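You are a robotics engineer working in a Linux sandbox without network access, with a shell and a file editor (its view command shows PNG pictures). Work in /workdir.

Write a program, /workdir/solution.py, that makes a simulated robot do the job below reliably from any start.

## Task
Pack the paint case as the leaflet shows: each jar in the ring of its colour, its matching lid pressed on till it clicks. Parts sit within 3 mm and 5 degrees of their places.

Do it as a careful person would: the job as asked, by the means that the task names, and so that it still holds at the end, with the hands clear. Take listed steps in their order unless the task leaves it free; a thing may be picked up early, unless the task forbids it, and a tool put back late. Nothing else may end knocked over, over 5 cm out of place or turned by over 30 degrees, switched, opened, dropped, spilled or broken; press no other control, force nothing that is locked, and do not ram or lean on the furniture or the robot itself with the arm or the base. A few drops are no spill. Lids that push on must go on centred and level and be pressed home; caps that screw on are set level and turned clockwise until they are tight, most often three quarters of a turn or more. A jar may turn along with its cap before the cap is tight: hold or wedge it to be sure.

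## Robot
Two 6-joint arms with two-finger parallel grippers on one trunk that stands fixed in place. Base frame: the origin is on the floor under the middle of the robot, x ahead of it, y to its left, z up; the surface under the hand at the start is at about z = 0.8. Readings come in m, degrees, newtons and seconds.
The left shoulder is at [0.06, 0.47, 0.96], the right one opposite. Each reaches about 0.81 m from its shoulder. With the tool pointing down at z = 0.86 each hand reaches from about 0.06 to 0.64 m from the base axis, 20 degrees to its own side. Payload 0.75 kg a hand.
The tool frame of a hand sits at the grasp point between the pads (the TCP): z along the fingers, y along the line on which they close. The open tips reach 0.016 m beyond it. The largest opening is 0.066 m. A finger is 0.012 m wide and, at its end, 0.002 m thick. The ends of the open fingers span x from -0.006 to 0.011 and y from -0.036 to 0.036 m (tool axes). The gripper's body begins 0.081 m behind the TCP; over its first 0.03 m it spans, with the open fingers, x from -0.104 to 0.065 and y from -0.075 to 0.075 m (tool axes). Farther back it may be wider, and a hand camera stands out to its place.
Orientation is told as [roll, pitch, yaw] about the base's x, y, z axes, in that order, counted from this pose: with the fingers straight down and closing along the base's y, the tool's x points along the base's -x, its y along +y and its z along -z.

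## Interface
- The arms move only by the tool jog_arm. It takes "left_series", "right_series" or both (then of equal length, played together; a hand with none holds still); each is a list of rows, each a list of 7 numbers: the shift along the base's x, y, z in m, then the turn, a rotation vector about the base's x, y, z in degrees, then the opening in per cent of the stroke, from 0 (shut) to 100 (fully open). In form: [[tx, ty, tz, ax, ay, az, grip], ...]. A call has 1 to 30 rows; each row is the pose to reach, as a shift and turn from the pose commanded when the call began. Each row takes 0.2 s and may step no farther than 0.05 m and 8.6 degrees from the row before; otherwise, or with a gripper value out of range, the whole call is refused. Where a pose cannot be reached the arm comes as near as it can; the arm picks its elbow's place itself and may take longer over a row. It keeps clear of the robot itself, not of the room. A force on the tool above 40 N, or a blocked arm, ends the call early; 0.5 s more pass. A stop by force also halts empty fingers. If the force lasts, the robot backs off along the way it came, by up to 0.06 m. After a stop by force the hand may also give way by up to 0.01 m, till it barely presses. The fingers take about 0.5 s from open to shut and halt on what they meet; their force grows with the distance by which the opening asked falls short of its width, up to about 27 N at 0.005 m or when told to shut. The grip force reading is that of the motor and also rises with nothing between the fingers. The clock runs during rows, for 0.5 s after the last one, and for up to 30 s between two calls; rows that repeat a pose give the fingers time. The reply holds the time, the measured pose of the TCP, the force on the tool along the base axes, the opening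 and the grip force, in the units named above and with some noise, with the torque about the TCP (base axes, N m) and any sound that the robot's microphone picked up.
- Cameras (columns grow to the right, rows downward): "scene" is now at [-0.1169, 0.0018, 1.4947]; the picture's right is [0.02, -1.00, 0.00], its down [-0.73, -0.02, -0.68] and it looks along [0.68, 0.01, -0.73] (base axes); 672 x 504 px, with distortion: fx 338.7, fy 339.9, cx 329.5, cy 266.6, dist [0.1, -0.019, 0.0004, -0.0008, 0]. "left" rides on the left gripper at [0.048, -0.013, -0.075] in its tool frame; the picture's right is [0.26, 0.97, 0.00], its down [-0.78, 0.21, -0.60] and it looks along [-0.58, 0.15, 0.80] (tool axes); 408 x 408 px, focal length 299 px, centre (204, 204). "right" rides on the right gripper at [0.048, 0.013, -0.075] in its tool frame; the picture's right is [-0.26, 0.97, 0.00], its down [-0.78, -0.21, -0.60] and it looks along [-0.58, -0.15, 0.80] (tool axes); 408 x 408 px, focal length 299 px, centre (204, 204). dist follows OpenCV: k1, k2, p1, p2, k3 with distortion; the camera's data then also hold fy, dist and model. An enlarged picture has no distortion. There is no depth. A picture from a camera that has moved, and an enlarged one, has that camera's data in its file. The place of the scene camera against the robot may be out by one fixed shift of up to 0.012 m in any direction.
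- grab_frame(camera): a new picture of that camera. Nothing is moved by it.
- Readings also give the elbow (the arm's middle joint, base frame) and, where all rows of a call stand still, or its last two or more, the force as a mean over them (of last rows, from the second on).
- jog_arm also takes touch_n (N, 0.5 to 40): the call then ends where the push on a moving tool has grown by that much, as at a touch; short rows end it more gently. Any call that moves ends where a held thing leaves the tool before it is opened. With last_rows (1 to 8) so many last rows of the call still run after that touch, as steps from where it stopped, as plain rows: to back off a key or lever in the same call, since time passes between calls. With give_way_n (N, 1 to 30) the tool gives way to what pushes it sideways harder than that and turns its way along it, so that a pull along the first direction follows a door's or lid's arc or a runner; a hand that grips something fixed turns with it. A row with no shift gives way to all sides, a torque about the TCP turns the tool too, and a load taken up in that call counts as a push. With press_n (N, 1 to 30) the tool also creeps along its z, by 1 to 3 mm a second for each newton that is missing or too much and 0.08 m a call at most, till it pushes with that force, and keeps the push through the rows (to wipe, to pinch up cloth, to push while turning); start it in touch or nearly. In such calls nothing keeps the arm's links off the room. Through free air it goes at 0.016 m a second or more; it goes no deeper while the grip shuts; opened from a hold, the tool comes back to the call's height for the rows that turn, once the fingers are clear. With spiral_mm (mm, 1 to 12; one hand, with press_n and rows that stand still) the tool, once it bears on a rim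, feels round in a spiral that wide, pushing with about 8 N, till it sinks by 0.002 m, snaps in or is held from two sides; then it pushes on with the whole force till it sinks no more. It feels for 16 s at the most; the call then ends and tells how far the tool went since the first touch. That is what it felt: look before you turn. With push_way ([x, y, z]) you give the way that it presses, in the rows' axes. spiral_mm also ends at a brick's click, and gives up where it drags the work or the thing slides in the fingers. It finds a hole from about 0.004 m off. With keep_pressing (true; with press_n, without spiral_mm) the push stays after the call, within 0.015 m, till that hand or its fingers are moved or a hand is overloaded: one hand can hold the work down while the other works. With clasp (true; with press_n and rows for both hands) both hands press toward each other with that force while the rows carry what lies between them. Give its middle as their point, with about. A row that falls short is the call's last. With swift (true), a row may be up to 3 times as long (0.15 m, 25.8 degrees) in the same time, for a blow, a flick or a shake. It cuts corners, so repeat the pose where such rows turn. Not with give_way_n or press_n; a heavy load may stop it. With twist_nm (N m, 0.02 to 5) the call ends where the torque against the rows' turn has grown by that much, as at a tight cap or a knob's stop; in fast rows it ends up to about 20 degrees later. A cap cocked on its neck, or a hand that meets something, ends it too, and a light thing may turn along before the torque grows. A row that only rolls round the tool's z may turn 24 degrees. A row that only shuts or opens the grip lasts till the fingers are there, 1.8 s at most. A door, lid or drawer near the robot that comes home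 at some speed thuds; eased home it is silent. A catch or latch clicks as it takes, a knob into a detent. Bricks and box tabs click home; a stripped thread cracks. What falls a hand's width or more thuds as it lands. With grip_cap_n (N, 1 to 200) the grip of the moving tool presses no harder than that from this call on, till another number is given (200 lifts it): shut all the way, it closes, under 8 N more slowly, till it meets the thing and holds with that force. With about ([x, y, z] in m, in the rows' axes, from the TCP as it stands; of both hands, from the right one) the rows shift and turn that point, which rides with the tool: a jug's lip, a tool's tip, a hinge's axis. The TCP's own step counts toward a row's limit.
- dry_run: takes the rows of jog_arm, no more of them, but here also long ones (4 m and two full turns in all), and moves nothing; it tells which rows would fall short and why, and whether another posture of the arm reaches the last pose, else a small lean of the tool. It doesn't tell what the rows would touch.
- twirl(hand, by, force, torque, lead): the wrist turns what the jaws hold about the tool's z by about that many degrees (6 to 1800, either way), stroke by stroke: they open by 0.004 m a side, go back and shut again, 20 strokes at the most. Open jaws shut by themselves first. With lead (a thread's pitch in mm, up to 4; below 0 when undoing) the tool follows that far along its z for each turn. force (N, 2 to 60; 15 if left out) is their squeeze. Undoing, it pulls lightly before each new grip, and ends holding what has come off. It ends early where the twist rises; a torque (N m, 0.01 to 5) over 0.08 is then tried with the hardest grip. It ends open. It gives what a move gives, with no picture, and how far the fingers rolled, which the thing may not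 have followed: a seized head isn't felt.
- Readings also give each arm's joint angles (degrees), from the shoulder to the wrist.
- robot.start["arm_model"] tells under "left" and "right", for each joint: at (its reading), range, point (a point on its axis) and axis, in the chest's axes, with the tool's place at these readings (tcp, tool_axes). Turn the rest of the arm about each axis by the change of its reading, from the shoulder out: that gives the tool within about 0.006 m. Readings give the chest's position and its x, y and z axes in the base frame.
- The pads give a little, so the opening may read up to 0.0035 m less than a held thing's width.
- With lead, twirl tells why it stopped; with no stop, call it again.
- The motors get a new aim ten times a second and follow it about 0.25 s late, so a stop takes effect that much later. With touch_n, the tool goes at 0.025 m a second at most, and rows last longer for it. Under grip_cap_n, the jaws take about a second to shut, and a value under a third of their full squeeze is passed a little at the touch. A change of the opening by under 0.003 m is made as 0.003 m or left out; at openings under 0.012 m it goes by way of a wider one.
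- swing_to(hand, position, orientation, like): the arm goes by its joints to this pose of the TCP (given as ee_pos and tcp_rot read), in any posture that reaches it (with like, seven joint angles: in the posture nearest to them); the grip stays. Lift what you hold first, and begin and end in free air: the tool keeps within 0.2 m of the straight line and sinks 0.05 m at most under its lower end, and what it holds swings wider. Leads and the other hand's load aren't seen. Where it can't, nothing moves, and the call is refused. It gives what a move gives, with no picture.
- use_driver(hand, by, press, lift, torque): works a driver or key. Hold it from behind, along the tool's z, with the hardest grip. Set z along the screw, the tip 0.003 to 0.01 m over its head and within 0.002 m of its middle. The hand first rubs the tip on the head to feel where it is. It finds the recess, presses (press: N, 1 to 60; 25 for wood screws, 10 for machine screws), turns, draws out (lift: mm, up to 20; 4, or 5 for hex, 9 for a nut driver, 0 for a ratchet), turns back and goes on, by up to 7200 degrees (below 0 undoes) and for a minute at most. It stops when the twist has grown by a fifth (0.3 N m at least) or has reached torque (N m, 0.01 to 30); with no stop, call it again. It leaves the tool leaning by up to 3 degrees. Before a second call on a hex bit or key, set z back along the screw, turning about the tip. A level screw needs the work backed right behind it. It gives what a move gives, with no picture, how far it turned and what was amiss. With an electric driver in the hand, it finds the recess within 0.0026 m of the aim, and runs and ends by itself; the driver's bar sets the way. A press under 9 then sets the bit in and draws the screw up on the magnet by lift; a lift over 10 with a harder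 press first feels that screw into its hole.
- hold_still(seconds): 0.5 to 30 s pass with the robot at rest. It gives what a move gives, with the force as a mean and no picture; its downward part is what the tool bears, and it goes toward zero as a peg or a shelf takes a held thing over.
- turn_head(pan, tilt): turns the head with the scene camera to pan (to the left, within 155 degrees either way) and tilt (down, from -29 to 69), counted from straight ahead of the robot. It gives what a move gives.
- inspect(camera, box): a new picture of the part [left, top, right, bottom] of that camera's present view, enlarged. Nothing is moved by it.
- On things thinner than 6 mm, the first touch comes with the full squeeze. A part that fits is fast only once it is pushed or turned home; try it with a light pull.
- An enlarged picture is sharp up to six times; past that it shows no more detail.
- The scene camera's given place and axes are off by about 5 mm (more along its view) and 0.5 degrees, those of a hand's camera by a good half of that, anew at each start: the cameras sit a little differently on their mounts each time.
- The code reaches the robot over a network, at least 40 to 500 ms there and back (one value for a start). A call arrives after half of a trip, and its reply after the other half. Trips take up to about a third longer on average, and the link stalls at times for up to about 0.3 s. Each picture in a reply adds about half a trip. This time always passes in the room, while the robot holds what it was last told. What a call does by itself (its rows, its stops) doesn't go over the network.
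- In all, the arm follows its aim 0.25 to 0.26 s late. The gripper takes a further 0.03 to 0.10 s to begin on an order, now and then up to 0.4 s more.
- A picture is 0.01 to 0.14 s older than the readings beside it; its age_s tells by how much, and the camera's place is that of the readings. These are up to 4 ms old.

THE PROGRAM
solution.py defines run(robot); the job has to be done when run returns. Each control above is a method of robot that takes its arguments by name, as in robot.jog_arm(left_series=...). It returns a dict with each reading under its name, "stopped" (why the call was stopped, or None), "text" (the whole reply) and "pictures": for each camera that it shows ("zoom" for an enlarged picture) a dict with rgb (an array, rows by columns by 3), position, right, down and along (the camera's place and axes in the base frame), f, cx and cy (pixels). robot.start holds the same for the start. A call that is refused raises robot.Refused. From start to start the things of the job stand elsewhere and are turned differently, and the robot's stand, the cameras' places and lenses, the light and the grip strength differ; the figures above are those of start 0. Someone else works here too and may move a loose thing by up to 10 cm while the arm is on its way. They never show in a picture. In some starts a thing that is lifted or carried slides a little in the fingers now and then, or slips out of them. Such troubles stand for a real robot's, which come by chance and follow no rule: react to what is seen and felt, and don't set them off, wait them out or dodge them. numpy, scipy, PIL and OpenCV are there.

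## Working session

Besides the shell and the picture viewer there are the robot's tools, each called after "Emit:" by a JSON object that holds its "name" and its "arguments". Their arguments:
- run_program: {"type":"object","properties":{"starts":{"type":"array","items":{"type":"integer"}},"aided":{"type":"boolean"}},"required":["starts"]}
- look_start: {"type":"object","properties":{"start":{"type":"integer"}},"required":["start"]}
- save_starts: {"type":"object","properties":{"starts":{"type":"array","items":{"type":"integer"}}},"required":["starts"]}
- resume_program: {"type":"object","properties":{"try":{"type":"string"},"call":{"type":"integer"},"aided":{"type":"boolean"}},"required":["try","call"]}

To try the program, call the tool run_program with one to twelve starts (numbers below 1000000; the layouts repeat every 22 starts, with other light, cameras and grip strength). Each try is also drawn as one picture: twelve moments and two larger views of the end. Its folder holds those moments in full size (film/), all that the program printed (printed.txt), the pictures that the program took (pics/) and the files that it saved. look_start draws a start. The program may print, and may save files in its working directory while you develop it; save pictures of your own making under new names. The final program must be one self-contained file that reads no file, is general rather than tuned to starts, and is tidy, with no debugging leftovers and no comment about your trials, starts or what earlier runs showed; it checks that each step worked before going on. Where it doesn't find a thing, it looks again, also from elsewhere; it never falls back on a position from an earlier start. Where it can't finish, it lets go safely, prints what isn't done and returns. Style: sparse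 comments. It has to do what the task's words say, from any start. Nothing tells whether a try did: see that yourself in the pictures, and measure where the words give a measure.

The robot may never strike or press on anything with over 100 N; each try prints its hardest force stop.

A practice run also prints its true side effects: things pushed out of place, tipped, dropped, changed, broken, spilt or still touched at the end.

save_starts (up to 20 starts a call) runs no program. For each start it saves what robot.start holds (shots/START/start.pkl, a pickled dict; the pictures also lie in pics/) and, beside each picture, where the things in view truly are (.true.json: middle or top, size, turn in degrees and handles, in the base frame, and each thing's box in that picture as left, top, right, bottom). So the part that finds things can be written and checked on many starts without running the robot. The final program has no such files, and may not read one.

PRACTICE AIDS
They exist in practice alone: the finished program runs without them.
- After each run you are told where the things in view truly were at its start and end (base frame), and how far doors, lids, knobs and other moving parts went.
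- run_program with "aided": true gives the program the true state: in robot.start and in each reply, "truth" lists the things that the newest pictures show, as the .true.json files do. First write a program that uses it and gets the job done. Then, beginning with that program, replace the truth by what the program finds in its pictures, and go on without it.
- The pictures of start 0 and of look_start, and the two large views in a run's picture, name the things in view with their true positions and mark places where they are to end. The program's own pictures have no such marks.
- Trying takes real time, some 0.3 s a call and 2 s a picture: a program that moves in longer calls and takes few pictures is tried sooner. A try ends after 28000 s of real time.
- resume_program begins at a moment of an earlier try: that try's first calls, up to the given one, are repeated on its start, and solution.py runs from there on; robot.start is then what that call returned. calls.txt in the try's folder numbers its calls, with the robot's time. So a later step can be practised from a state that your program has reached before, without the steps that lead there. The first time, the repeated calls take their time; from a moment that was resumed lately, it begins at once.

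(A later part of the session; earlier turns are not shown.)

```bash
cd /workdir && cat src/d_vision.py
```

```text
# ---------------------------------------------------------------- pictures

def camera_pose(shot):
    U, _, V = np.linalg.svd(np.array([shot['right'], shot['down'], shot['along']], float).T)
    return pose(U @ V, shot['position'])


def sample(image, uv):
    uv = (uv - .5).astype(np.float32)
    flat = uv.reshape(-1, 1, 2) if uv.ndim == 2 else uv
    out = cv2.remap(image, flat, None, cv2.INTER_LINEAR, borderMode=cv2.BORDER_REPLICATE)
    return out[:, 0] if uv.ndim == 2 else out


def slopes(image):
    """How the light changes to the right and downward."""
    light = np.sqrt(image + .03)
    return [cv2.Sobel(light, cv2.CV_32F, *way, scale=1 / 8) for way in ((1, 0), (0, 1))]


def edginess(rgb):
    """At half size, how much an image shows an edge across each of eight directions."""
    dx, dy = slopes(rgb)
    xx, xy, yy = ((a * b).sum(2) for a, b in ((dx, dx), (dx, dy), (dy, dy)))
    angles = np.arange(8, dtype=np.float32) * np.pi / 8
    across = (c * c * xx + 2 * c * s * xy + s * s * yy for c, s in zip(np.cos(angles), np.sin(angles)))
    return np.array([cv2.dilate(g / (g + .018 ** 2) * (xx + yy < 1.2 * g), None)[::2, ::2] for g in across])


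def developed(rgb, gain):
    """Balanced colours from 0 to about 1. Where warm colours are burnt out, the red that was lost is made good."""
    rgb = (rgb / 255).astype(np.float32)
    red, green, blue = np.moveaxis(rgb, -1, 0)
    red += .35 * np.maximum(green - blue, 0) * ramp(red, .94, .99) * ramp(green, .75, .95)
    return rgb * (gain + (gain.max() - gain) * ramp(rgb.min(2, keepdims=True), .85, .98)).astype(np.float32)


def stitch(shots, gain):
    """Joins pictures of one camera at one scale and one exposure; gives the whole, its focal length and centre."""
    f = float(np.median([s['f'] for s in shots]))
    boxes = np.array([(np.r_[0, 0, s['rgb'].shape[1::-1]] - 2 * [s['cx'], s['cy']]) * f / s['f'] for s in shots])
    corner = boxes[:, :2].min(0)
    size = tuple(round(v) for v in boxes[:, 2:].max(0) - corner)
    whole, filled, tile = np.zeros(size[::-1] + (3,), np.float32), np.zeros(size[::-1], bool), None
    middles = (boxes[:, :2] + boxes[:, 2:]) / 2 - corner
    for i in np.argsort(np.linalg.norm(middles - np.array(size) / 2, axis=1)):
        s, k = shots[i], f / shots[i]['f']
        M = np.c_[np.eye(2) * k, (.5 - np.array([s['cx'], s['cy']])) * k - corner - .5]
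        tile = cv2.warpAffine(developed(s['rgb'], gain), M, size, dst=tile)
        area = cv2.warpAffine(np.ones(s['rgb'].shape[:2], np.float32), M, size) > .999
        shared = area & filled
        if shared.sum() > 200:
            tile *= whole[shared].mean() / tile[shared].mean()
        np.copyto(whole, tile, where=(area & ~filled)[..., None])
        filled |= area
    return whole, f, -corner


class Picture:
    """An undistorted picture, made of one shot or more; arm is the arm that carries its camera, if any."""

    def __init__(self, shots, gain, arm=None):
        self.shots, self.arm = shots, arm
        rgb, self.f, self.centre = stitch(shots, gain)
        self.rgb = cv2.GaussianBlur(rgb, (0, 0), .8, dst=rgb)
        self.size = np.array(self.rgb.shape[1::-1])
        self.coarse = cv2.cvtColor(self.rgb[::2, ::2].copy(), cv2.COLOR_RGB2HSV)

    def project(self, X):
        return X[..., :2] / np.maximum(X[..., 2:], 1e-3) * self.f + self.centre

    def ray(self, uv):
        d = (np.asarray(uv) - self.centre) / self.f
        return unit(np.concatenate([d, np.ones(d.shape[:-1] + (1,))], -1))

    def holds(self, uv, margin=3):
        return ((uv > margin) & (uv < self.size - margin)).all(-1)

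    def colour(self, uv):
        ij = np.clip(uv.astype(int), 0, self.size - 1)
        rgb = self.rgb[ij[..., 1], ij[..., 0]]
        return cv2.cvtColor(rgb.reshape(1, -1, 3), cv2.COLOR_RGB2HSV).reshape(rgb.shape) if rgb.size else rgb

    def gradient(self, uv):
        """The slopes of the light at these pixels, as a mean over their first axis."""
        left, top = corner = np.clip(uv.min((0, 1, 2)).astype(int) - 3, 0, self.size - 3)
        right, bottom = np.maximum(uv.max((0, 1, 2)).astype(int) + 4, corner + 3)
        return [sum(sample(g, at - corner) for at in uv) / len(uv) for g in slopes(self.rgb[top:bottom, left:right])]

    def ridges(self):
        """Edginess against that of the surroundings. It is worked out in bands, to spare memory."""
        bands = [edginess(self.rgb[max(top - 2, 0):top + 66])[:, int(top > 0):][:, :32]
                 for top in range(0, self.size[1], 64)]
        return [cv2.GaussianBlur(m, (0, 0), 1.2) - cv2.GaussianBlur(m, (0, 0), 8) for m in map(np.vstack, zip(*bands))]

    def thumbnail(self):
        return np.log(self.rgb[::2, ::2] + .05), self.f, self.centre

    def unchanged(self, earlier, f, centre):
        """At half size, where the picture agrees with the thumbnail of an earlier one from the same place."""
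        now, k = self.thumbnail()[0], self.f / f
        M = np.c_[np.eye(2) * k, (self.centre - k * centre) / 2]
        earlier = cv2.warpAffine(earlier, M, now.shape[1::-1], borderMode=cv2.BORDER_REPLICATE)
        now -= np.median(now - earlier)
        now -= cv2.blur(np.clip(now - earlier, -.1, .1), (81, 81))
        beyond = np.maximum(now - cv2.dilate(earlier, None), cv2.erode(earlier, None) - now).max(2)
        return cv2.dilate(cv2.GaussianBlur(beyond.clip(0, .1), (0, 0), 1.5), None, iterations=4) < .035

    def blend(self, uv):
        return cv2.cvtColor(sample(self.rgb, uv), cv2.COLOR_RGB2HSV)


class Sight:
    """A shape as one picture should show it. Poses are in the camera's frame."""

    def __init__(self, pic, shape, up, screens=()):
        self.pic, self.shape, self.up, self.screens = pic, shape, up, screens

    def seen(self, T, P):
        X = carry(T, P)
        ok = (X[:, 2] > .02) & self.pic.holds(self.pic.project(X))
        ok[ok] = ~self.shape.hides(P[ok], inv(T)[:3, 3], .4 * MM)
        for shape, S, slack in self.screens:
            back = inv(S)
            ok[ok] = ~shape.hides(carry(back, X[ok]), back[:3, 3], slack)
        return ok

    def outline(self, T, most=500):
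        """The edge samples in view, their pixels, and their outward normals in the picture."""
        E = self.shape.edges(inv(T)[:3, 3])
        E = E[self.seen(T, E[:, :3])]
        E[:, 9] = self.lit(T, E[:, 9], np.cross(E[:, 3:6], E[:, 6:9]))
        uv = self.pic.project(carry(T, E[:, :3]))
        along, inward = (self.pic.project(carry(T, E[:, :3] + E[:, k:k + 3] * 1e-4)) - uv for k in (3, 6))
        normal = unit(along[:, ::-1] * [1, -1])
        normal *= np.where((normal * inward).sum(1) > 0, -1, 1)[:, None]
        scale = np.linalg.norm(along, axis=1) * self.shape.pitch / 1e-4
        E[:, 11] *= np.minimum(scale / 2.5, 1)
        keep = slice(None) if len(E) <= most else np.linspace(0, len(E) - 1, most).astype(int)
        return E[keep], uv[keep], normal[keep]

    def skin(self, T, most=600):
        S = self.shape.patches
        facing = (S[:, 3:6] * unit(inv(T)[:3, 3] - S[:, :3])).sum(1)
        keep = np.flatnonzero(facing > .15)[:most]
        S, facing = S[keep], facing[keep]
        ok = self.seen(T, S[:, :3])
        return self.pic.project(carry(T, S[ok, :3])), self.lit(T, S[ok, 6], S[ok, 3:6]), S[ok, 7] * facing[ok]

    def lit(self, T, paint, normal):
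        """Some paints are paler where they face the light from above."""
        level = abs(normal @ T[:3, :3].T @ self.up) > .6
        return np.where(level, LIT[paint.astype(int)], paint).astype(int)

    def jacobian(self, T, P, normal):
        X = carry(T, P)
        row = np.c_[normal, -(normal * X[:, :2]).sum(1) / X[:, 2]] * self.pic.f / X[:, 2:] @ T[:3, :3]
        return np.c_[row, np.cross(P, row)]

    def candidates(self, T, E, uv, normal, reach):
        """The likeliest edges along each normal: their offsets in pixels and their merit."""
        pic = self.pic
        t = np.arange(-np.ceil(reach) - 1, np.ceil(reach) + 1.1, .5)
        across, along = normal[:, None], normal[:, None, ::-1] * [1, -1]
        pts = uv[:, None] + across * t[:, None]
        dx, dy = pic.gradient(np.array([pts + along * k for k in (-1.2, 0, 1.2)]))
        slope = dx * across[..., :1] + dy * across[..., 1:]
        g = np.linalg.norm(slope, axis=2)
        askew = np.linalg.norm(dx * along[..., :1] + dy * along[..., 1:], axis=2)
        inside, outside = E[:, 9:10].astype(int), E[:, 10:11].astype(int)
        within, beyond = pic.blend(pts - across * 1.8), pic.blend(pts + across * 1.8)
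        fits = np.maximum(likeness(within, inside), likeness(pic.blend(pts - across * 3.5), inside) * .8)
        merit = g ** 2 / (g ** 2 + .012 ** 2) * ramp(askew / (g + 1e-6), .9, .35) * (.3 + .7 * fits)
        merit *= np.where(outside == OUTSIDE, 1 - .3 * likeness(beyond, inside), .3 + .7 * likeness(beyond, outside))
        # Of two faces of one stuff, the one that looks upward is the brighter.
        step = (E[:, 12:15] @ T[:3, :3].T @ self.up)[:, None]
        merit *= np.where((LIT[inside] == LIT[outside]) & (abs(step) > .4) & (slope.sum(2) * step > 0), .15, 1)
        merit *= .5 + .5 * g / (cv2.dilate(g.astype(np.float32), np.ones((1, 13), np.uint8)) + 1e-6)
        a, b, c = g[:, :-2], g[:, 1:-1], g[:, 2:]
        merit = (merit * pic.holds(pts, 2))[:, 1:-1] * ((b > a) & (b >= c))
        where = t[1:-1] + .25 * (a - c) / np.minimum(a - 2 * b + c, -1e-9)
        best = np.argsort(-merit, axis=1)[:, :2 + int(reach / 4)]
        merit = np.take_along_axis(merit, best, 1)
        return np.take_along_axis(where, best, 1) * (merit > 0), merit

    def doubt(self, T, cov):
        """How many pixels the shape may lie from where it is expected."""
        P = np.repeat(self.shape.cloud[::40], 2, 0)
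        P = P[self.pic.holds(self.pic.project(carry(T, P)), -60) & (carry(T, P)[:, 2] > .02)]
        J = self.jacobian(T, P, np.tile(np.eye(2), (len(P) // 2, 1)))
        return np.sqrt(np.percentile(np.einsum('ni,ij,nj->n', J, cov, J), 80)) if len(P) else 0.0

    def hunt(self, T0, cov):
        """A rough twist of T0 that lays the shape on its colours."""
        rng, pic, S = np.random.default_rng(0), self.pic, self.shape.patches
        S = S[(S[:, 3:6] * unit(inv(T0)[:3, 3] - S[:, :3])).sum(1) > .2][:300]
        paints, index = np.unique(S[:, 6].astype(int), return_inverse=True)
        paint_maps = [m - np.sqrt(m.mean()) * .5 for m in (likeness(pic.coarse, paint) for paint in paints)]
        root, doubt = np.linalg.cholesky(cov).T, self.doubt(T0, cov)

        def cover(steps, maps):
            uv = pic.project(carry(T0, S[:, :3] + steps[:, None, :3] + np.cross(steps[:, None, 3:], S[:, :3])))
            ij = np.clip(uv.astype(int), 0, pic.size - 1) // 2
            return (maps[index, ij[..., 1], ij[..., 0]] * pic.holds(uv)) @ S[:, 7] / S[:, 7].sum()

        steps = rng.standard_normal((3000, 6)) @ root * 1.3
        for scale in (.4, .25, .15, .08, .04, 0):
            blurred = np.array([cv2.GaussianBlur(m, (0, 0), .7 + doubt * scale / 3) for m in paint_maps])
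            score = np.concatenate([cover(some, blurred) for some in np.split(steps, len(steps) // 200)])
            score -= .001 * ((steps @ np.linalg.inv(root)) ** 2).sum(1)
            best = steps[np.argsort(-score)[:20]]
            steps = np.repeat(best, 40, 0) + rng.standard_normal((800, 6)) @ root * scale
        return best[0]

    def fit(self, T0, cov, start=None, widest=22):
        """The twist of T0 that best lays the shape on the picture, its information, and the share confirmed."""
        prior = np.linalg.inv(cov)
        d = np.zeros(6) if start is None else start
        for stage in range(4):
            T = T0 @ twist(d)
            E, uv, normal = self.outline(T, 500 if stage else 260)
            if len(E) < 15:
                return d, np.zeros((6, 6)), 0.0
            J, weight = self.jacobian(T, E[:, :3], normal), E[:, 11]
            doubt = np.sqrt(np.percentile(np.einsum('ni,ij,nj->n', J, cov, J), 80))
            reach = np.clip(2.7 * doubt + 1, 3, widest) if stage == 0 else (4, 2.5, 2)[stage - 1]
            where, merit = self.candidates(T, E, uv, normal, reach)
            trust = min(1, 24 / weight.sum())
            steps = np.zeros((1, 6))

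            def votes(sigma):
                return merit * np.exp(-.5 * ((where - (steps @ J.T)[..., None]) / sigma) ** 2)

            def worth(sigma):
                return (np.log(votes(sigma).sum(2) + .08) @ weight * trust
                        - .5 * np.einsum('ki,ij,kj->k', d + steps, prior, d + steps))

            sigmas = (1.2, .8, .6) if stage == 1 else (.7, .5, .5)
            if stage == 0:
                rng = np.random.default_rng(0)
                steps = rng.standard_normal((int(60 + 25 * reach), 6)) @ np.linalg.cholesky(cov).T
                steps *= np.linspace(0, 1.4, len(steps))[:, None] ** .5
                wide = max(1.2, reach / 5)
                steps = steps[np.argsort(-worth(wide))[:14]]
                sigmas = np.geomspace(wide, 1, 7)
            for sigma in sigmas:
                v = votes(sigma)
                v /= v.sum(2, keepdims=True) + .08
                w = weight * trust / sigma ** 2
                info = np.einsum('kn,ni,nj->kij', v.sum(2) * w, J, J, optimize=True)
                steps = np.linalg.solve(info + prior, (((v * where).sum(2) * w) @ J - d @ prior)[..., None])[..., 0]
            best = int(np.argmax(worth(sigmas[-1])))
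            d = untwist(twist(d) @ twist(steps[best]))
        blur = np.hypot(.25, .12 * MM * self.pic.f / np.linalg.norm(T[:3, 3]))
        share = np.minimum(votes(.9)[0].sum(1) / .5, 1) @ weight / weight.sum()
        return d, info[0] * (.5 / blur) ** 2 * .6, float(share)

    def locate(self, T, cov, far=12, asides=()):
        """Like fit; the shape is also sought at shifts along its y and, if it may be far pixels off, by its colours."""
        doubt = self.doubt(T, cov)
        starts = [np.r_[0, y, 0, 0, 0, 0] for y in asides] + ([self.hunt(T, cov)] if doubt > far else [])
        fits = [self.fit(T, cov, start) for start in [None] + starts]
        if doubt > 3:
            fits = [self.fit(T, cov, d, widest=4) for d, _, _ in fits]
        return max(fits, key=lambda f: f[2] * self.painted(T @ twist(f[0])) ** .5)

    def spilt(self, T):
        """The share of the outline beyond which the shape's colour goes on."""
        E, uv, normal = self.outline(T)
        outer = (E[:, 10] == OUTSIDE) & (E[:, 9] != PAINT['any'])
        return likeness(self.pic.colour(uv + 6 * normal), E[:, 9].astype(int)) @ outer / (outer.sum() + 1e-9)

    def reversed(self, T):
        """How much a vessel seems to lie end for end: a mouth has shade in it, and a bottom is evenly lit."""
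        facing = unit(inv(T)[:3, 3] - self.shape.middle)[2]
        disc = np.mgrid[-1:1:15j, -1:1:15j].reshape(2, -1).T
        disc = disc[np.hypot(*disc.T) <= 1] * self.shape.hi[0] * .72
        uv = self.pic.project(carry(T, np.c_[disc, np.full(len(disc), self.shape.hi[2] * (facing > 0))]))
        dark, bright = np.percentile(self.pic.colour(uv)[:, 2], [8, 92])
        even = ramp(dark / (bright + 1e-6), .55, .8)
        return ramp(abs(facing), .1, .3) * (even if facing > 0 else 1 - even)

    def inside_out(self, T):
        """How much a lid seems to lie the other way up: its inner wall shows as a crescent darker than its floor."""
        eye = inv(T)[:3, 3]
        closed, a = eye[2] > self.shape.middle[2], heading(-eye) + np.linspace(-.9, .9, 15)

        def arc(radius, depth):
            height = self.shape.hi[2] - depth * MM if closed else depth * MM
            return np.c_[np.cos(a), np.sin(a), 0 * a] * radius * MM + UP * height

        *wall, floor = (sample(self.pic.rgb, self.pic.project(carry(T, arc(*at)))).mean(1) + .02
                        for at in ((16.5, 3), (16.5, 5), (16.5, 7), (14, 10)))
        seen, facing = self.seen(T, arc(16.5, 0)) & self.seen(T, arc(8, 0)), abs(unit(eye)[2])
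        hollow = ramp(np.median((np.min(wall, 0) / floor)[seen]), .85, .7) if seen.sum() > 7 else float(not closed)
        return ramp(facing, .3, .45) * (hollow if closed else (1 - hollow) * ramp(facing, .97, .9))

    def notched(self, T):
        """How much of a divider's notch shows as edges."""
        E, uv, normal = self.outline(T, 9999)
        notch = (abs(E[:, 0]) < 4 * MM) & (abs(E[:, 5]) > .9)
        if not notch.any():
            return 0.0
        return self.candidates(T, E[notch], uv[notch], normal[notch], 2)[1].max(1) @ E[notch, 11]

    def painted(self, T, shaded=False):
        """The share of the skin in view that has its colour; in the shade, it may be half as bright."""
        uv, paint, weight = self.skin(T)
        hsv = self.pic.colour(uv)
        return max(float(likeness(hsv * [1, 1, gain], paint) @ weight / (weight.sum() + 1e-9))
                   for gain in (1, 2)[:1 + shaded])
```

```bash
cd /workdir && cat src/c_models.py src/e_belief.py
```

```text
# The case's frame: x along it toward the compartments, y away from its label; in mm.
RIM, FLOOR, INSERT, GROOVE = 35, 9, 24.5, 3.6
RINGS = {'white': (-120, 32), 'yellow': (-62, 32), 'red': (-4, 32),
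         'green': (-120, -32), 'blue': (-62, -32), 'black': (-4, -32)}
BAYS = {'muller': (62, 35), 'bottle': (124, 35), 'cup': (62, -35), 'soap': (124, -35)}
CROSSING = 93


def case_shape():
    s = Shape(2.5 * MM)
    X, Y, Z = np.eye(3)
    for colour, at in RINGS.items():
        s.lathe([(27, INSERT, 'grey', 1, 0), (25, INSERT, colour, 1, 1), (19.2, INSERT, 'any', 0, 0),
                 (18.6, INSERT)], at, solid=False)
    s.block((-160, -75, 0), (160, 75, FLOOR)).block((-152, -67, 0), (26, 67, INSERT))
    s.block((-160, -75, 0), (-152, 75, RIM)).block((26, -67, 0), (30, 67, RIM)).block((156, -75, 0), (160, 75, RIM))
    for v in (-1, 1):
        s.block((-160, min(71 * v, 75 * v), 0), (160, max(71 * v, 75 * v), RIM))
        s.line((-160, 75 * v, RIM), (160, 75 * v, RIM), Z, Y * v, 'beech')
        s.line((160 * v, -75, RIM), (160 * v, 75, RIM), Z, X * v, 'beech')
        s.line((-152, 67 * v, INSERT), (26, 67 * v, INSERT), Z, -Y * v, 'grey', 'beech', .5, convex=False)
        s.line((-150, 67 * v, RIM), (24, 67 * v, RIM), Z, -Y * v, 'beech')
        s.line((-63 + 89 * v, -65, RIM), (-63 + 89 * v, 65, RIM), Z, -X * v, 'beech')
        for w in (-1, 1):
            s.line((160 * w, 75 * v, 2), (160 * w, 75 * v, RIM), X * w, Y * v, 'beech', weight=.3)
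            u0, u1, far = CROSSING + GROOVE * w, CROSSING + 59 * w, 160 if w > 0 else -160
            s.block((min(u0, far), min(67 * v, 71 * v), 0), (max(u0, far), max(67 * v, 71 * v), RIM))
            s.line((u0, 67 * v, RIM), (u1, 67 * v, RIM), Z, -Y * v, 'beech')
            s.line((u0, 67 * v, FLOOR), (u1, 67 * v, FLOOR), Z, -Y * v, 'beech', weight=.5, convex=False)
            s.line((u0, 67 * v, RIM), (u0, 71 * v, RIM), Z, -X * w, 'beech')
            s.line((u0, 67 * v, FLOOR + 2), (u0, 67 * v, RIM), -Y * v, -X * w, 'beech', weight=.5)
            v0, v1, u2 = GROOVE * v, 67 * v, CROSSING + 63 * w
            s.block((min(u1, u2), min(v0, v1), 0), (max(u1, u2), max(v0, v1), RIM))
            s.line((u1, v0, RIM), (u1, v1, RIM), Z, -X * w, 'beech')
            s.line((u1, v0, FLOOR), (u1, v1, FLOOR), Z, -X * w, 'beech', weight=.5, convex=False)
            s.line((u1, v0, RIM), (u2, v0, RIM), Z, -Y * v, 'beech')
            s.line((u1, v0, FLOOR + 2), (u1, v0, RIM), -X * w, -Y * v, 'beech', weight=.5)
    return s.done()


def divider_shape(length, paint, notch_up):
    s = Shape()
    X, Y, Z = np.eye(3)
    h, t, notch, face = length / 2, 2.82, 3.9, 1 if notch_up else -1
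    mouth, back = 20 + 20 * face, 20 - 20 * face
    s.block((-notch, -t, min(20, back)), (notch, t, max(20, back)), paint)
    for u in (-1, 1):
        s.block((min(u * notch, u * h), -t, 0), (max(u * notch, u * h), t, 40), paint)
        s.line((-h, t * u, back), (h, t * u, back), -Z * face, Y * u, paint)
        s.line((-notch, t * u, 20), (notch, t * u, 20), Z * face, Y * u, paint)
        s.line((u * h, -t, back), (u * h, t, back), -Z * face, X * u, paint)
        s.line((u * h, -t, mouth), (u * h, t, mouth), Z * face, X * u, paint)
        s.line((u * notch, -t, mouth), (u * notch, t, mouth), Z * face, -X * u, paint)
        for v in (-1, 1):
            s.line((u * notch, t * v, mouth), (u * h, t * v, mouth), Z * face, Y * v, paint)
            s.line((u * h, t * v, 0), (u * h, t * v, 40), X * u, Y * v, paint, weight=.4)
            s.line((u * notch, t * v, 20), (u * notch, t * v, mouth), -X * u, Y * v, paint, weight=.4)
    return s.done().topped('lit ' + paint)


def jar_shape(c):
    return Shape().lathe([(0, 0, c, 1, 0), (17, 0, c, .3, 0), (17.9, 1, c, .4, 0), (17.9, 36, c, 1, 0),
                          (16.1, 37.9, 'neck', 1, 1), (16.1, 45.5, 'neck', 1, 0), (15.6, 46, 'neck', 1, 0),
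                          (13.7, 46, c, 1, .3 if c == 'white' else 1), (0, 46)]).done()


def lid_shape(c):
    top = {'yellow': 'lemon', 'black': 'jet'}.get(c, c)
    return Shape().lathe([(0, 0, top, .5, 0), (16.5, 0, c, 1, .6), (18.85, 0, c, .4, .5), (18.85, 11.6, c, 1, .1),
                          (18, 12.6, top, 1, .65), (0, 12.6)]).done()


def muller_shape():
    return Shape().lathe([(r, z, 'teal', 1, 0) for r, z in (
        (0, 0), (21.3, 0), (22.6, 1.5), (22.6, 11.4), (11, 26.9), (11, 52.2), (13.8, 57.7), (14.6, 62), (13.7, 66.5),
        (11.5, 70.8), (8, 73.1), (0, 73.1))]).done()


def bottle_shape():
    body = [(0, 0, .5), (20, 0, .3), (21.4, 2, .4), (21.2, 50, 1), (19.9, 54, 1), (15.6, 60, 1), (9, 66, 1)]
    return Shape().lathe([(r, z, 'amber', trust, 0) for r, z, trust in body] + [
        (9, 70, 'black', 1, 0), (10.8, 70, 'black', 1, 1), (10.8, 85.2, 'black', 1, 0), (9.8, 86.2, 'black', 1, 0),
        (0, 86.2)]).done()


def cup_shape():
    return Shape().lathe([(0, 0, 'china', 1, 0), (20.5, 0, 'china', .6, 0), (21.5, 1.5, 'china', .7, 0),
                          (23, 55, 'white', 1, 1), (20, 55, 'any', 1, 1), (19.9, 50)]).done()


def soap_shape():
    return Shape(rounding=2.8 * MM).block((-21, -21, 0), (21, 21, 58), 'pink', edges=True).done().topped('lit pink')


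def mill_shape():
    return Shape(4 * MM).lathe([(0, 0, 'pine', 1, 0), (64, 0, 'pine', 1, 0), (64, 12, 'pine', 1, 0),
                                (40, 12.1, 'any', 0, 0), (40, 36, 'any', 0, 0), (57.5, 45, 'white', 1, 0),
                                (33, 45.1, 'any', 0, 0), (32, 80, 'any', 0, 0), (28, 80.1, 'any', 0, 0),
                                (28, 112, 'amber', .5, 0), (16, 112.1, 'any', 0, 0), (16, 170, 'any', 0, 0),
                                (0, 170)]).done()


def rack_shape():
    s = Shape(5 * MM)
    for k in range(6):
        s.block((-119, -97 + 34.5 * k, 90), (119, -75.5 + 34.5 * k, 100), 'slat', edges=True)
    for u in (-112, 98):
        s.block((u, -97, 0), (u + 14, 97, 90), 'slat', edges=True)
    return s.done()


# A finger in the tool's frame, y counted from its pad: rows of z, least and most x, least and most y.
FINGER = np.array([(16, -1.2, 8.6, 0, 1.7), (-35, -19.5, 19.5, 4, 23.5)])
KNUCKLE = np.array([(-37, -18, 20, 5, 24), (-45, -20, 26, 6, 28), (-56, -21, 27, 6, 29), (-80, -21, 20, 6, 29)])
HAND = [((-32, -75, -104), (34, 75, -79)), ((34, -26, -98), (66, 26, -70)), ((-112, -24, -140), (-55, 24, -86)),
        ((-55, -26, -215), (34, 26, -104))]
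PINCH, FINGERTIP = np.array([3.7, 0, 11]) * MM, np.array([3.7, 0, 16]) * MM


def corners(rows, side, width):
    return np.array([(x, side * (width / MM / 2 + y), z) for z, *rest in rows for x in rest[:2] for y in rest[2:]])


def finger_shape(width):
    s = Shape()
    for side in (-1, 1):
        s.hull(corners(FINGER, side, width)).hull(corners(KNUCKLE, side, width))
        b, _, a, c, B, D, A, C = corners([FINGER[0], (-35, -19.1, 19.2, 4.8, 22.8)], side, width)
        inward, near, far = np.array([0, -side, 0]), unit(np.cross(A - a, C - a)), unit(np.cross(B - b, D - b))
        near, far, out = near * np.sign(near[0]), -far * np.sign(far[0]), unit(np.cross(C - c, D - c))
        s.line(c, C, near, out * np.sign(out[1]) * side, 'black').line(b, B, far, inward, 'black')
        s.line(a, b, UP, inward, 'black').line(a, c, UP, near, 'black')
    return s.done()


def solid(boxes):
    s = Shape(6 * MM)
    for lo, hi in boxes:
        s.block(lo, hi, 'black', edges=True)
    return s.done()


HAND_SHAPE = solid(HAND)
LINK_SHAPE = solid([((-35, -35, -20), (35, 35, 320))])


def hand_points(width):
    """Points on the outside of the gripper, the fingertips' first."""
    rows = [FINGER[0] + (FINGER[1] - FINGER[0]) * s for s in (0, .1, .22, .36, .52, .74, 1)] + list(KNUCKLE[1:3])
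    rings = [corners([row], side, width) for row in rows for side in (-1, 1)]
    rings += [(ring + ring[[1, 3, 0, 2]]) / 2 for ring in rings[4:]]
    faces = [np.array(list(itertools.product(*(np.linspace(a, b, int((b - a) / 18) + 2) for a, b in zip(lo, hi)))))
             for lo, hi in HAND]
    faces = [f[(f[:, 2] == hi[2]) | ((f[:, 0] == lo[0]) | (f[:, 0] == hi[0])) & (abs(f[:, 1]) == hi[1])]
             for f, (lo, hi) in zip(faces, HAND)]
    return np.vstack(rings + faces) * MM


# ---------------------------------------------------------------- what is believed

class Belief:
    """One Kalman filter over the errors of the cameras, the arms and the things, six numbers each."""
    SIZE = 6 * 32

    def __init__(self):
        self.P = np.zeros((self.SIZE, self.SIZE))
        self.parts = []

    def origin(self):
        return np.eye(4), np.zeros((6, self.SIZE))

    def relate(self, eye, body):
        """The pose of one frame in another, and how its twist depends on the errors."""
        H = adjoint(inv(body[0])) @ (body[1] - eye[1])
        return inv(eye[0]) @ body[0], H, H @ self.P @ H.T + 1e-12 * np.eye(6)

    def learn(self, H, S, d, info, floor):
        blur = np.linalg.inv(np.eye(6) + info @ floor)
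        prior = np.linalg.inv(S)
        after = np.linalg.inv(prior + blur @ info)
        K = self.P @ H.T @ prior
        change = K @ after @ blur @ (prior + info) @ d
        self.P -= K @ (S - after) @ K.T
        self.P = (self.P + self.P.T) / 2
        for part in self.parts:
            part.value = part.value @ twist(change[part.span])


class Part:
    """An uncertain pose within a belief. A frame is a pose with its Jacobian."""

    def __init__(self, belief, value, cov):
        self.belief, self.span = belief, slice(6 * len(belief.parts), 6 * len(belief.parts) + 6)
        belief.parts.append(self)
        self.value = None
        self.reset(value, cov)

    def fade(self, keep, cov):
        P = self.belief.P
        P[self.span] *= keep
        P[:, self.span] *= keep
        P[self.span, self.span] += cov

    def reset(self, value, cov):
        self.value = value
        self.fade(0, cov)

    def loosen(self, shift, turn):
        self.fade(1, spread(shift, turn))

    def after(self, frame):
        T, J = frame[0] @ self.value, frame[1].copy()
        J[:, self.span] += adjoint(T)
        return T, J


class Thing(Part):
    """A loose thing. Its pose is kept relative to its holder: a hand, the case, or nothing."""

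    def __init__(self, belief, name, shape, turns=0, grips=()):
        super().__init__(belief, None, np.zeros((6, 6)))
        self.name, self.shape, self.grips, self.turns = name, shape, grips, turns
        self.kind = name.split()[-1] if ' ' in name else 'tool' if grips else name
        self.reversible = shape.round and any(grasp.makeshift for grasp in grips)
        self.value, self.holder, self.known = np.eye(4), None, False
        self.checked, self.fast, self.home = False, False, None
        self.last, self.hints, self.refuted, self.shunned, self.bumps = None, [], [], [], []

    def frame(self):
        return self.after(self.holder.frame() if self.holder else self.belief.origin())

    @property
    def pose(self):
        return (self.holder.pose if self.holder else np.eye(4)) @ self.value

    @property
    def upright(self):
        return tilt(self.pose) < (15 if self.kind == 'divider' else 6) * DEG

    def put(self, T, cov, holder=None):
        self.holder, self.known = holder, True
        self.reset(inv(holder.pose) @ T if holder else T, cov)

    def forget(self, refuted=False):
        self.last, self.hints, self.holder, self.known = self.pose[:2, 3], [], None, False
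        if refuted:
            self.refuted.append(self.last)
```

```bash
cd /workdir && cat src/f_arm.py src/g_find.py
```

```text
# ---------------------------------------------------------------- arms

DOWN = np.diag([-1.0, 1.0, -1.0])
RANGES = np.array([(-175, 175), (-104, 70), (2, 178), (-175, 175), (-105, 126), (-175, 175)]) * DEG
UPPER, FORE, WRIST = np.hypot(.06, .3), .3, .1997
CROOK = np.arctan2(.06, .3)
STRETCH = .597
OPEN = .066
STIFFNESS = np.array([43, 265, 227, 22, 37, 10])
FLEX = spread(.4 * MM, .2 * DEG)


def pointing(yaw, lean=0.0):
    return rz(yaw) @ ry(-lean) @ DOWN


def chain(side, q):
    """The frames of the six joints and the tool's."""
    steps = ((rz(side * q[0]), (.06, -.47 * side, .96)), (ry(q[1]), (0, 0, 0)), (ry(q[2]), (.06, 0, .3)),
             (rz(side * q[3]), (0, 0, FORE)), (ry(q[4]), (0, 0, 0)), (rz(side * q[5]), (0, 0, 0)),
             (None, (0, 0, WRIST)))
    return list(itertools.accumulate((pose(*step) for step in steps), np.matmul))


def solve(side, T):
    """Joint angles for tool poses, elbow up and wrist bent down, and the span from shoulder to wrist."""
    R = T[..., :3, :3]
    x, y, h = np.moveaxis(T[..., :3, 3] - WRIST * R[..., 2] - (.06, -.47 * side, .96), -1, 0)
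    waist, span = np.arctan2(y, x), np.sqrt(x ** 2 + y ** 2 + h ** 2)
    reach = np.minimum(span, STRETCH + .006)
    bend = np.arccos(np.clip((reach ** 2 - UPPER ** 2 - FORE ** 2) / (2 * UPPER * FORE), -1, 1))
    upper = np.arccos(np.clip(h / reach, -1, 1)) - np.arctan2(FORE * np.sin(bend), UPPER + FORE * np.cos(bend))
    cw, sw, cp, sp = np.cos(waist), np.sin(waist), np.cos(upper + bend), np.sin(upper + bend)
    back = np.stack([cw * cp, sw * cp, -sp, -sw, cw, 0 * cw, cw * sp, sw * sp, cp], -1).reshape(R.shape)
    M = back @ R
    return np.stack([side * waist, upper - CROOK, bend + CROOK, side * np.arctan2(M[..., 1, 2], M[..., 0, 2]),
                     np.arccos(np.clip(M[..., 2, 2], -1, 1)), side * np.arctan2(M[..., 2, 1], -M[..., 2, 0])], -1), span


class Arm:
    """One arm. Joint angles are as read; poses are where the tool is believed truly to be."""

    def __init__(self, robot, name, belief, base):
        self.robot, self.name, self.belief, self.base = robot, name, belief, base
        self.side = -1 if name == 'left' else 1
        self.errors = Part(belief, np.eye(4), spread(1.5 * DEG, 1.5 * DEG))
        self.flex = Part(belief, np.eye(4), FLEX)
        self.q, self.width, self.grip = None, OPEN, OPEN
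        self.load, self.hold, self.tries, self.clicked = None, None, 0, False
        self.read(robot.start)
        mount = inv(chain(self.side, self.q)[-1]) @ camera_pose(robot.start['pictures'][name])
        self.mount = Part(belief, mount, spread(np.array([2, 2, 4]) * MM, .3 * DEG))
        self.band = np.array([.07, .75, .35, .15, .14, .05]) * DEG
        self.slack, self.aim = np.zeros(6), self.q

    def read(self, reply):
        roll, pitch, yaw = np.array(reply[self.name + '_tcp_rot']) * DEG
        self.width = reply[self.name + '_width']
        self.clicked |= any(sound in reply.get('text', '') for sound in ('snap', 'click'))
        self.note(pose(rz(yaw) @ ry(pitch) @ rx(roll) @ DOWN, reply[self.name + '_ee_pos']))

    def note(self, reading):
        q = solve(self.side, reading)[0]
        if self.q is not None:
            moved = np.linalg.norm(q - self.q) / DEG
            keep = np.exp(-moved / 40)
            self.flex.value = twist(untwist(self.flex.value) * keep)
            self.flex.fade(keep, FLEX * (1 - keep ** 2))
            self.errors.loosen(.008 * DEG * moved ** .5, .008 * DEG * moved ** .5)
        self.q = q

    def links(self, q):
        return [self.base.value @ F for F in chain(self.side, q + untwist(self.errors.value))]

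    def at(self, q):
        return self.links(q)[-1] @ self.flex.value

    @property
    def pose(self):
        return self.at(self.q)

    def frame(self):
        *joints, T = self.links(self.q)
        J = self.base.after(self.belief.origin())[1]
        axes = np.array([F[:3, 1] if i in (1, 2, 4) else F[:3, 2] * self.side for i, F in enumerate(joints)])
        J[:, self.errors.span] = np.c_[np.cross([F[:3, 3] for F in joints], axes), axes].T
        return self.flex.after((T, J))

    def solve(self, T):
        q, span = solve(self.side, inv(self.base.value) @ T @ inv(self.flex.value))
        return q - untwist(self.errors.value), span

    def line(self, A, B, step):
        n = int(np.ceil(max(gap(A, B)[0] / step, gap(A, B)[1] / (200 * step), 1)))
        return list(self.solve(np.array([between(A, B, (k + 1) / n) for k in range(n)]))[0])

    def jog(self, aims):
        """Commands joint angles, a row each; returns the reply of the last call made."""
        reply = None
        for first in range(0, len(aims), 30):
            start, rows = chain(self.side, self.aim)[-1], []
            for q in aims[first:first + 30]:
                T = chain(self.side, q)[-1]
                rows.append(np.r_[T[:3, 3] - start[:3, 3], rotvec(T[:3, :3] @ start[:3, :3].T) / DEG,
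                                  np.clip(100 * self.grip / OPEN, 0, 100)].tolist())
            reply = self.robot.jog_arm(**{self.name + '_series': rows})
            self.aim = q
            self.read(reply)
            if reply['stopped']:
                self.anchor(0 * self.slack)
                break
        return reply

    def anchor(self, slack):
        self.slack, self.aim = slack, self.q + slack

    def follow(self, path, free=True):
        """Leads the joints along a path, each ahead by its friction. In free air, a miss is put down to the aim."""
        aims, last, before = [], self.aim - self.slack, self.aim
        gain = .6 + .4 * ramp(np.linalg.norm(path[-1] - last), 0, 20 * DEG)
        for q in path:
            self.slack = np.clip(self.slack + 8 * (q - last), -self.band, self.band)
            shift, turn = gap(*(chain(self.side, a)[-1] for a in (before, q + self.slack)))
            n = int(np.ceil(max(shift / .042, turn / (7.5 * DEG), 1)))
            aims += [before + (q + self.slack - before) * (k + 1) / n for k in range(n)]
            last, before = q, aims[-1]
        reply = self.jog(aims)
        if reply['stopped']:
            raise Trouble(f'the {self.name} arm was stopped: {reply["stopped"]}')
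        if free:
            self.aim = self.aim + gain * (self.q + self.slack - self.aim)

    def straight(self, T, step=10 * MM, free=True):
        self.follow(self.line(self.at(self.aim - self.slack), T, step), free)

    def run_up(self, T, way, length):
        """A path to a pose along a way, which draws back first so that each joint arrives from a known side."""
        start = shifted(T, -way * length)
        first, q = self.solve(start)[0], self.solve(T)[0]
        sign = np.where(q - first + [0, .1 * DEG, 0, 0, 0, 0] < 0, -1, 1)
        back = first - sign * np.array([.3, .25, .3, .6, .6, .6]) * DEG
        return [back, back, first] + self.line(start, T, max(2.5 * MM, length / 6))

    def give(self, force):
        """How far the joints' aims must lead for the tool to press straight down with this force."""
        J = self.frame()[1][:, self.errors.span]
        torque = -force * (J[:3] + np.cross(J[3:].T, carry(self.pose, PINCH)).T)[2]
        return torque / STIFFNESS + np.clip(4 * torque / STIFFNESS, -self.band, self.band)

    def squeeze(self, width):
        self.grip = np.clip(width, 0, OPEN)
        self.jog([self.aim] * 2)

    def grips(self, width):
        """Shuts the fingers on a thing of this width and tells if they have met one."""
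        self.squeeze(width - 10 * MM)
        return abs(self.width + 1.2 * MM - width) <= 3 * MM

    def screens(self, own):
        """The shapes by which the arm hides things, from its own camera or from another."""
        links, T = self.links(self.q), self.pose
        bones = [pose(aligning(UP, unit(links[i + 1][:3, 3] - links[i][:3, 3])), links[i][:3, 3]) for i in (1, 2)]
        return [(finger_shape(self.width), T, -.8 * MM)] + (
            [] if own else [(HAND_SHAPE, T, -3 * MM)] + [(LINK_SHAPE, B, 0) for B in bones])


# ---------------------------------------------------------------- finding things

def find_rings(pic, eye):
    """The pose of the case that best puts its six rings on rings of their colours."""
    step = 3 * MM
    x, y = np.meshgrid(np.arange(.15, .8, step), np.arange(-.6, .6, step), indexing='ij')
    hsv = pic.colour(pic.project(carry(inv(eye), np.stack([x, y, 0 * x + TABLE + INSERT * MM], -1))))
    ring = abs(np.hypot(*np.mgrid[-10:11, -10:11]) * step - 22 * MM) < 3 * MM
    kernel = ring / ring.sum() - ~ring / (~ring).sum()
    maps = {c: cv2.filter2D(likeness(hsv, PAINT[c]), -1, kernel) for c in RINGS}
    found = []
    for yaw in np.arange(0, 360, 2) * DEG:
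        total = sum(np.roll(maps[c], -np.rint(rz(yaw)[:2, :2] @ at * MM / step).astype(int), (0, 1))
                    for c, at in RINGS.items())
        found.append((total.max(), yaw, total.argmax()))
    _, yaw, k = max(found)
    return pose(rz(yaw), (x.flat[k], y.flat[k], TABLE))


def postures(thing, yaw):
    """The ways in which a thing may rest, in groups of equal lean; the first group is for a rough search."""
    step = 8 * MM / thing.shape.radius
    if not thing.grips:
        return 2 * [[rz(yaw + a) for a in ([0] if thing.shape.round else np.arange(-3, 4) * step)]]
    turns = np.arange(0, 2 * np.pi / thing.turns, step) if thing.turns else [0]
    upright = [rz(a) for a in turns]
    if thing.kind == 'divider':
        if thing.home is None:
            return [upright, upright]
        fallen = [[rz(a) @ rx(lean * DEG) for a in np.arange(0, 2 * np.pi, step / 2)] for lean in (20, 40, 66, 90)]
        return [upright + fallen[-1][:len(fallen[-1]) // 2:2], upright] + fallen
    leans = [(20, 6, upright), (52, 8, upright[:1]), (90, 12, upright[:1])]
    leans = leans[:2] if thing.kind == 'lid' and thing.home is None else leans
    fallen = [[rz(2 * np.pi * k / n) @ rx(lean * DEG) @ R for k in range(n) for R in spun] for lean, n, spun in leans]
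    return [upright + sum(fallen, [])[-12::3], upright] + fallen


def resting(shape, R, xy, ground):
    """The pose of a shape turned by R, with its middle over xy and its lowest point on the ground."""
    return pose(R, np.r_[xy - (R @ shape.middle)[:2], ground - (shape.cloud @ R[2]).min()])


class Search:
    """Slides templates of a shape over a picture, in which what is accounted for counts little."""

    def __init__(self, pic, eye, shape, taken, stray, ground):
        self.pic, self.eye, self.shape, self.stray, self.ground = pic, eye, shape, stray, ground
        paints = [cv2.GaussianBlur(likeness(pic.coarse, p), (0, 0), 1) for p in shape.paints]
        self.maps = np.array(paints + pic.ridges)
        self.maps[:len(paints), taken], self.maps[len(paints):, taken] = .28, .15
        self.sight = Sight(pic, shape, eye[2, :3])

    def seeds(self, places):
        """The places around which there is enough of the shape's paint."""
        skin = self.shape.patches[self.shape.patches[:, 5] > -.5]
        paint = self.maps[np.bincount(np.searchsorted(self.shape.paints, skin[:, 6]), skin[:, 7]).argmax()]
        paint = cv2.dilate(cv2.GaussianBlur(paint, (0, 0), 5), np.ones((51, 51), np.uint8))
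        X = carry(inv(self.eye), np.c_[places, np.full(len(places), TABLE + self.shape.middle[2])])
        uv = self.pic.project(X)
        return places[self.pic.holds(uv) & (X[:, 2] > .05) & (sample(paint, uv / 2) > .3)]

    def match(self, R, xy, reach):
        """The best score of a posture within reach of a place, and its pose."""
        pic, shape = self.pic, self.shape
        T = inv(self.eye) @ resting(shape, R, xy, self.ground(xy))
        E, edge, normal = self.sight.outline(T, 90)
        skin, paint, weight = self.sight.skin(T, 70)
        if len(E) < 20 or len(skin) < 10:
            return 0.0, self.eye @ T
        outer = (E[:, 10] == OUTSIDE) * E[:, 11] * np.isin(E[:, 9], shape.paints)
        way = np.rint(np.arctan2(normal[:, 1], normal[:, 0]) * 8 / np.pi).astype(int) % 8
        layer = np.r_[np.searchsorted(shape.paints, np.r_[paint, E[:, 9] * (outer > 0)]), len(shape.paints) + way]
        weight = np.r_[weight / weight.sum(), -.5 * outer / (outer.sum() + 1e-9), 2.5 * E[:, 11] / E[:, 11].sum()]
        centre = carry(T, shape.middle)
        n = int(reach * pic.f / centre[2] / 4) + 1
        steps = np.arange(-n, n + 1) * 2
        j, i = (np.clip(np.rint(v / 2).astype(int)[:, None] + steps, 0, size - 1)
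                for v, size in zip(np.r_[skin, edge + normal * 6, edge].T, self.maps.shape[:0:-1]))
        score = np.tensordot(weight, self.maps[layer[:, None, None], i[:, :, None], j[:, None]], 1)
        row, column = np.unravel_index(score.argmax(), score.shape)
        ray = self.eye[:3, :3] @ pic.ray(pic.project(centre) + 2 * steps[[column, row]])
        way = self.eye[:3, :3] @ centre
        B = shifted(self.eye @ T, ray * way[2] / ray[2] - way)
        return float(score.max()) - 3 * self.stray(B), B

    def candidates(self, places, few, *groups):
        def best(Rs, xy, reach):
            return max((self.match(R, xy, reach) for R in Rs), key=lambda m: m[0])

        spots, rough = [], [best(few, xy, 44 * MM) for xy in self.seeds(places)]
        for _, T in sorted(rough, key=lambda m: -m[0]):
            xy = carry(T, self.shape.middle)[:2]
            if len(spots) < 5 and all(np.linalg.norm(xy - other) > 20 * MM for other in spots):
                spots.append(xy)
        spots += [xy + (dx, 0) for xy in spots[:1] for dx in (-.033, .033)]
        found = sorted((best(Rs, xy, 18 * MM) for xy in spots for Rs in groups), key=lambda m: -m[0])
        return [T for score, T in found[:7] if score > found[0][0] - .8]
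```

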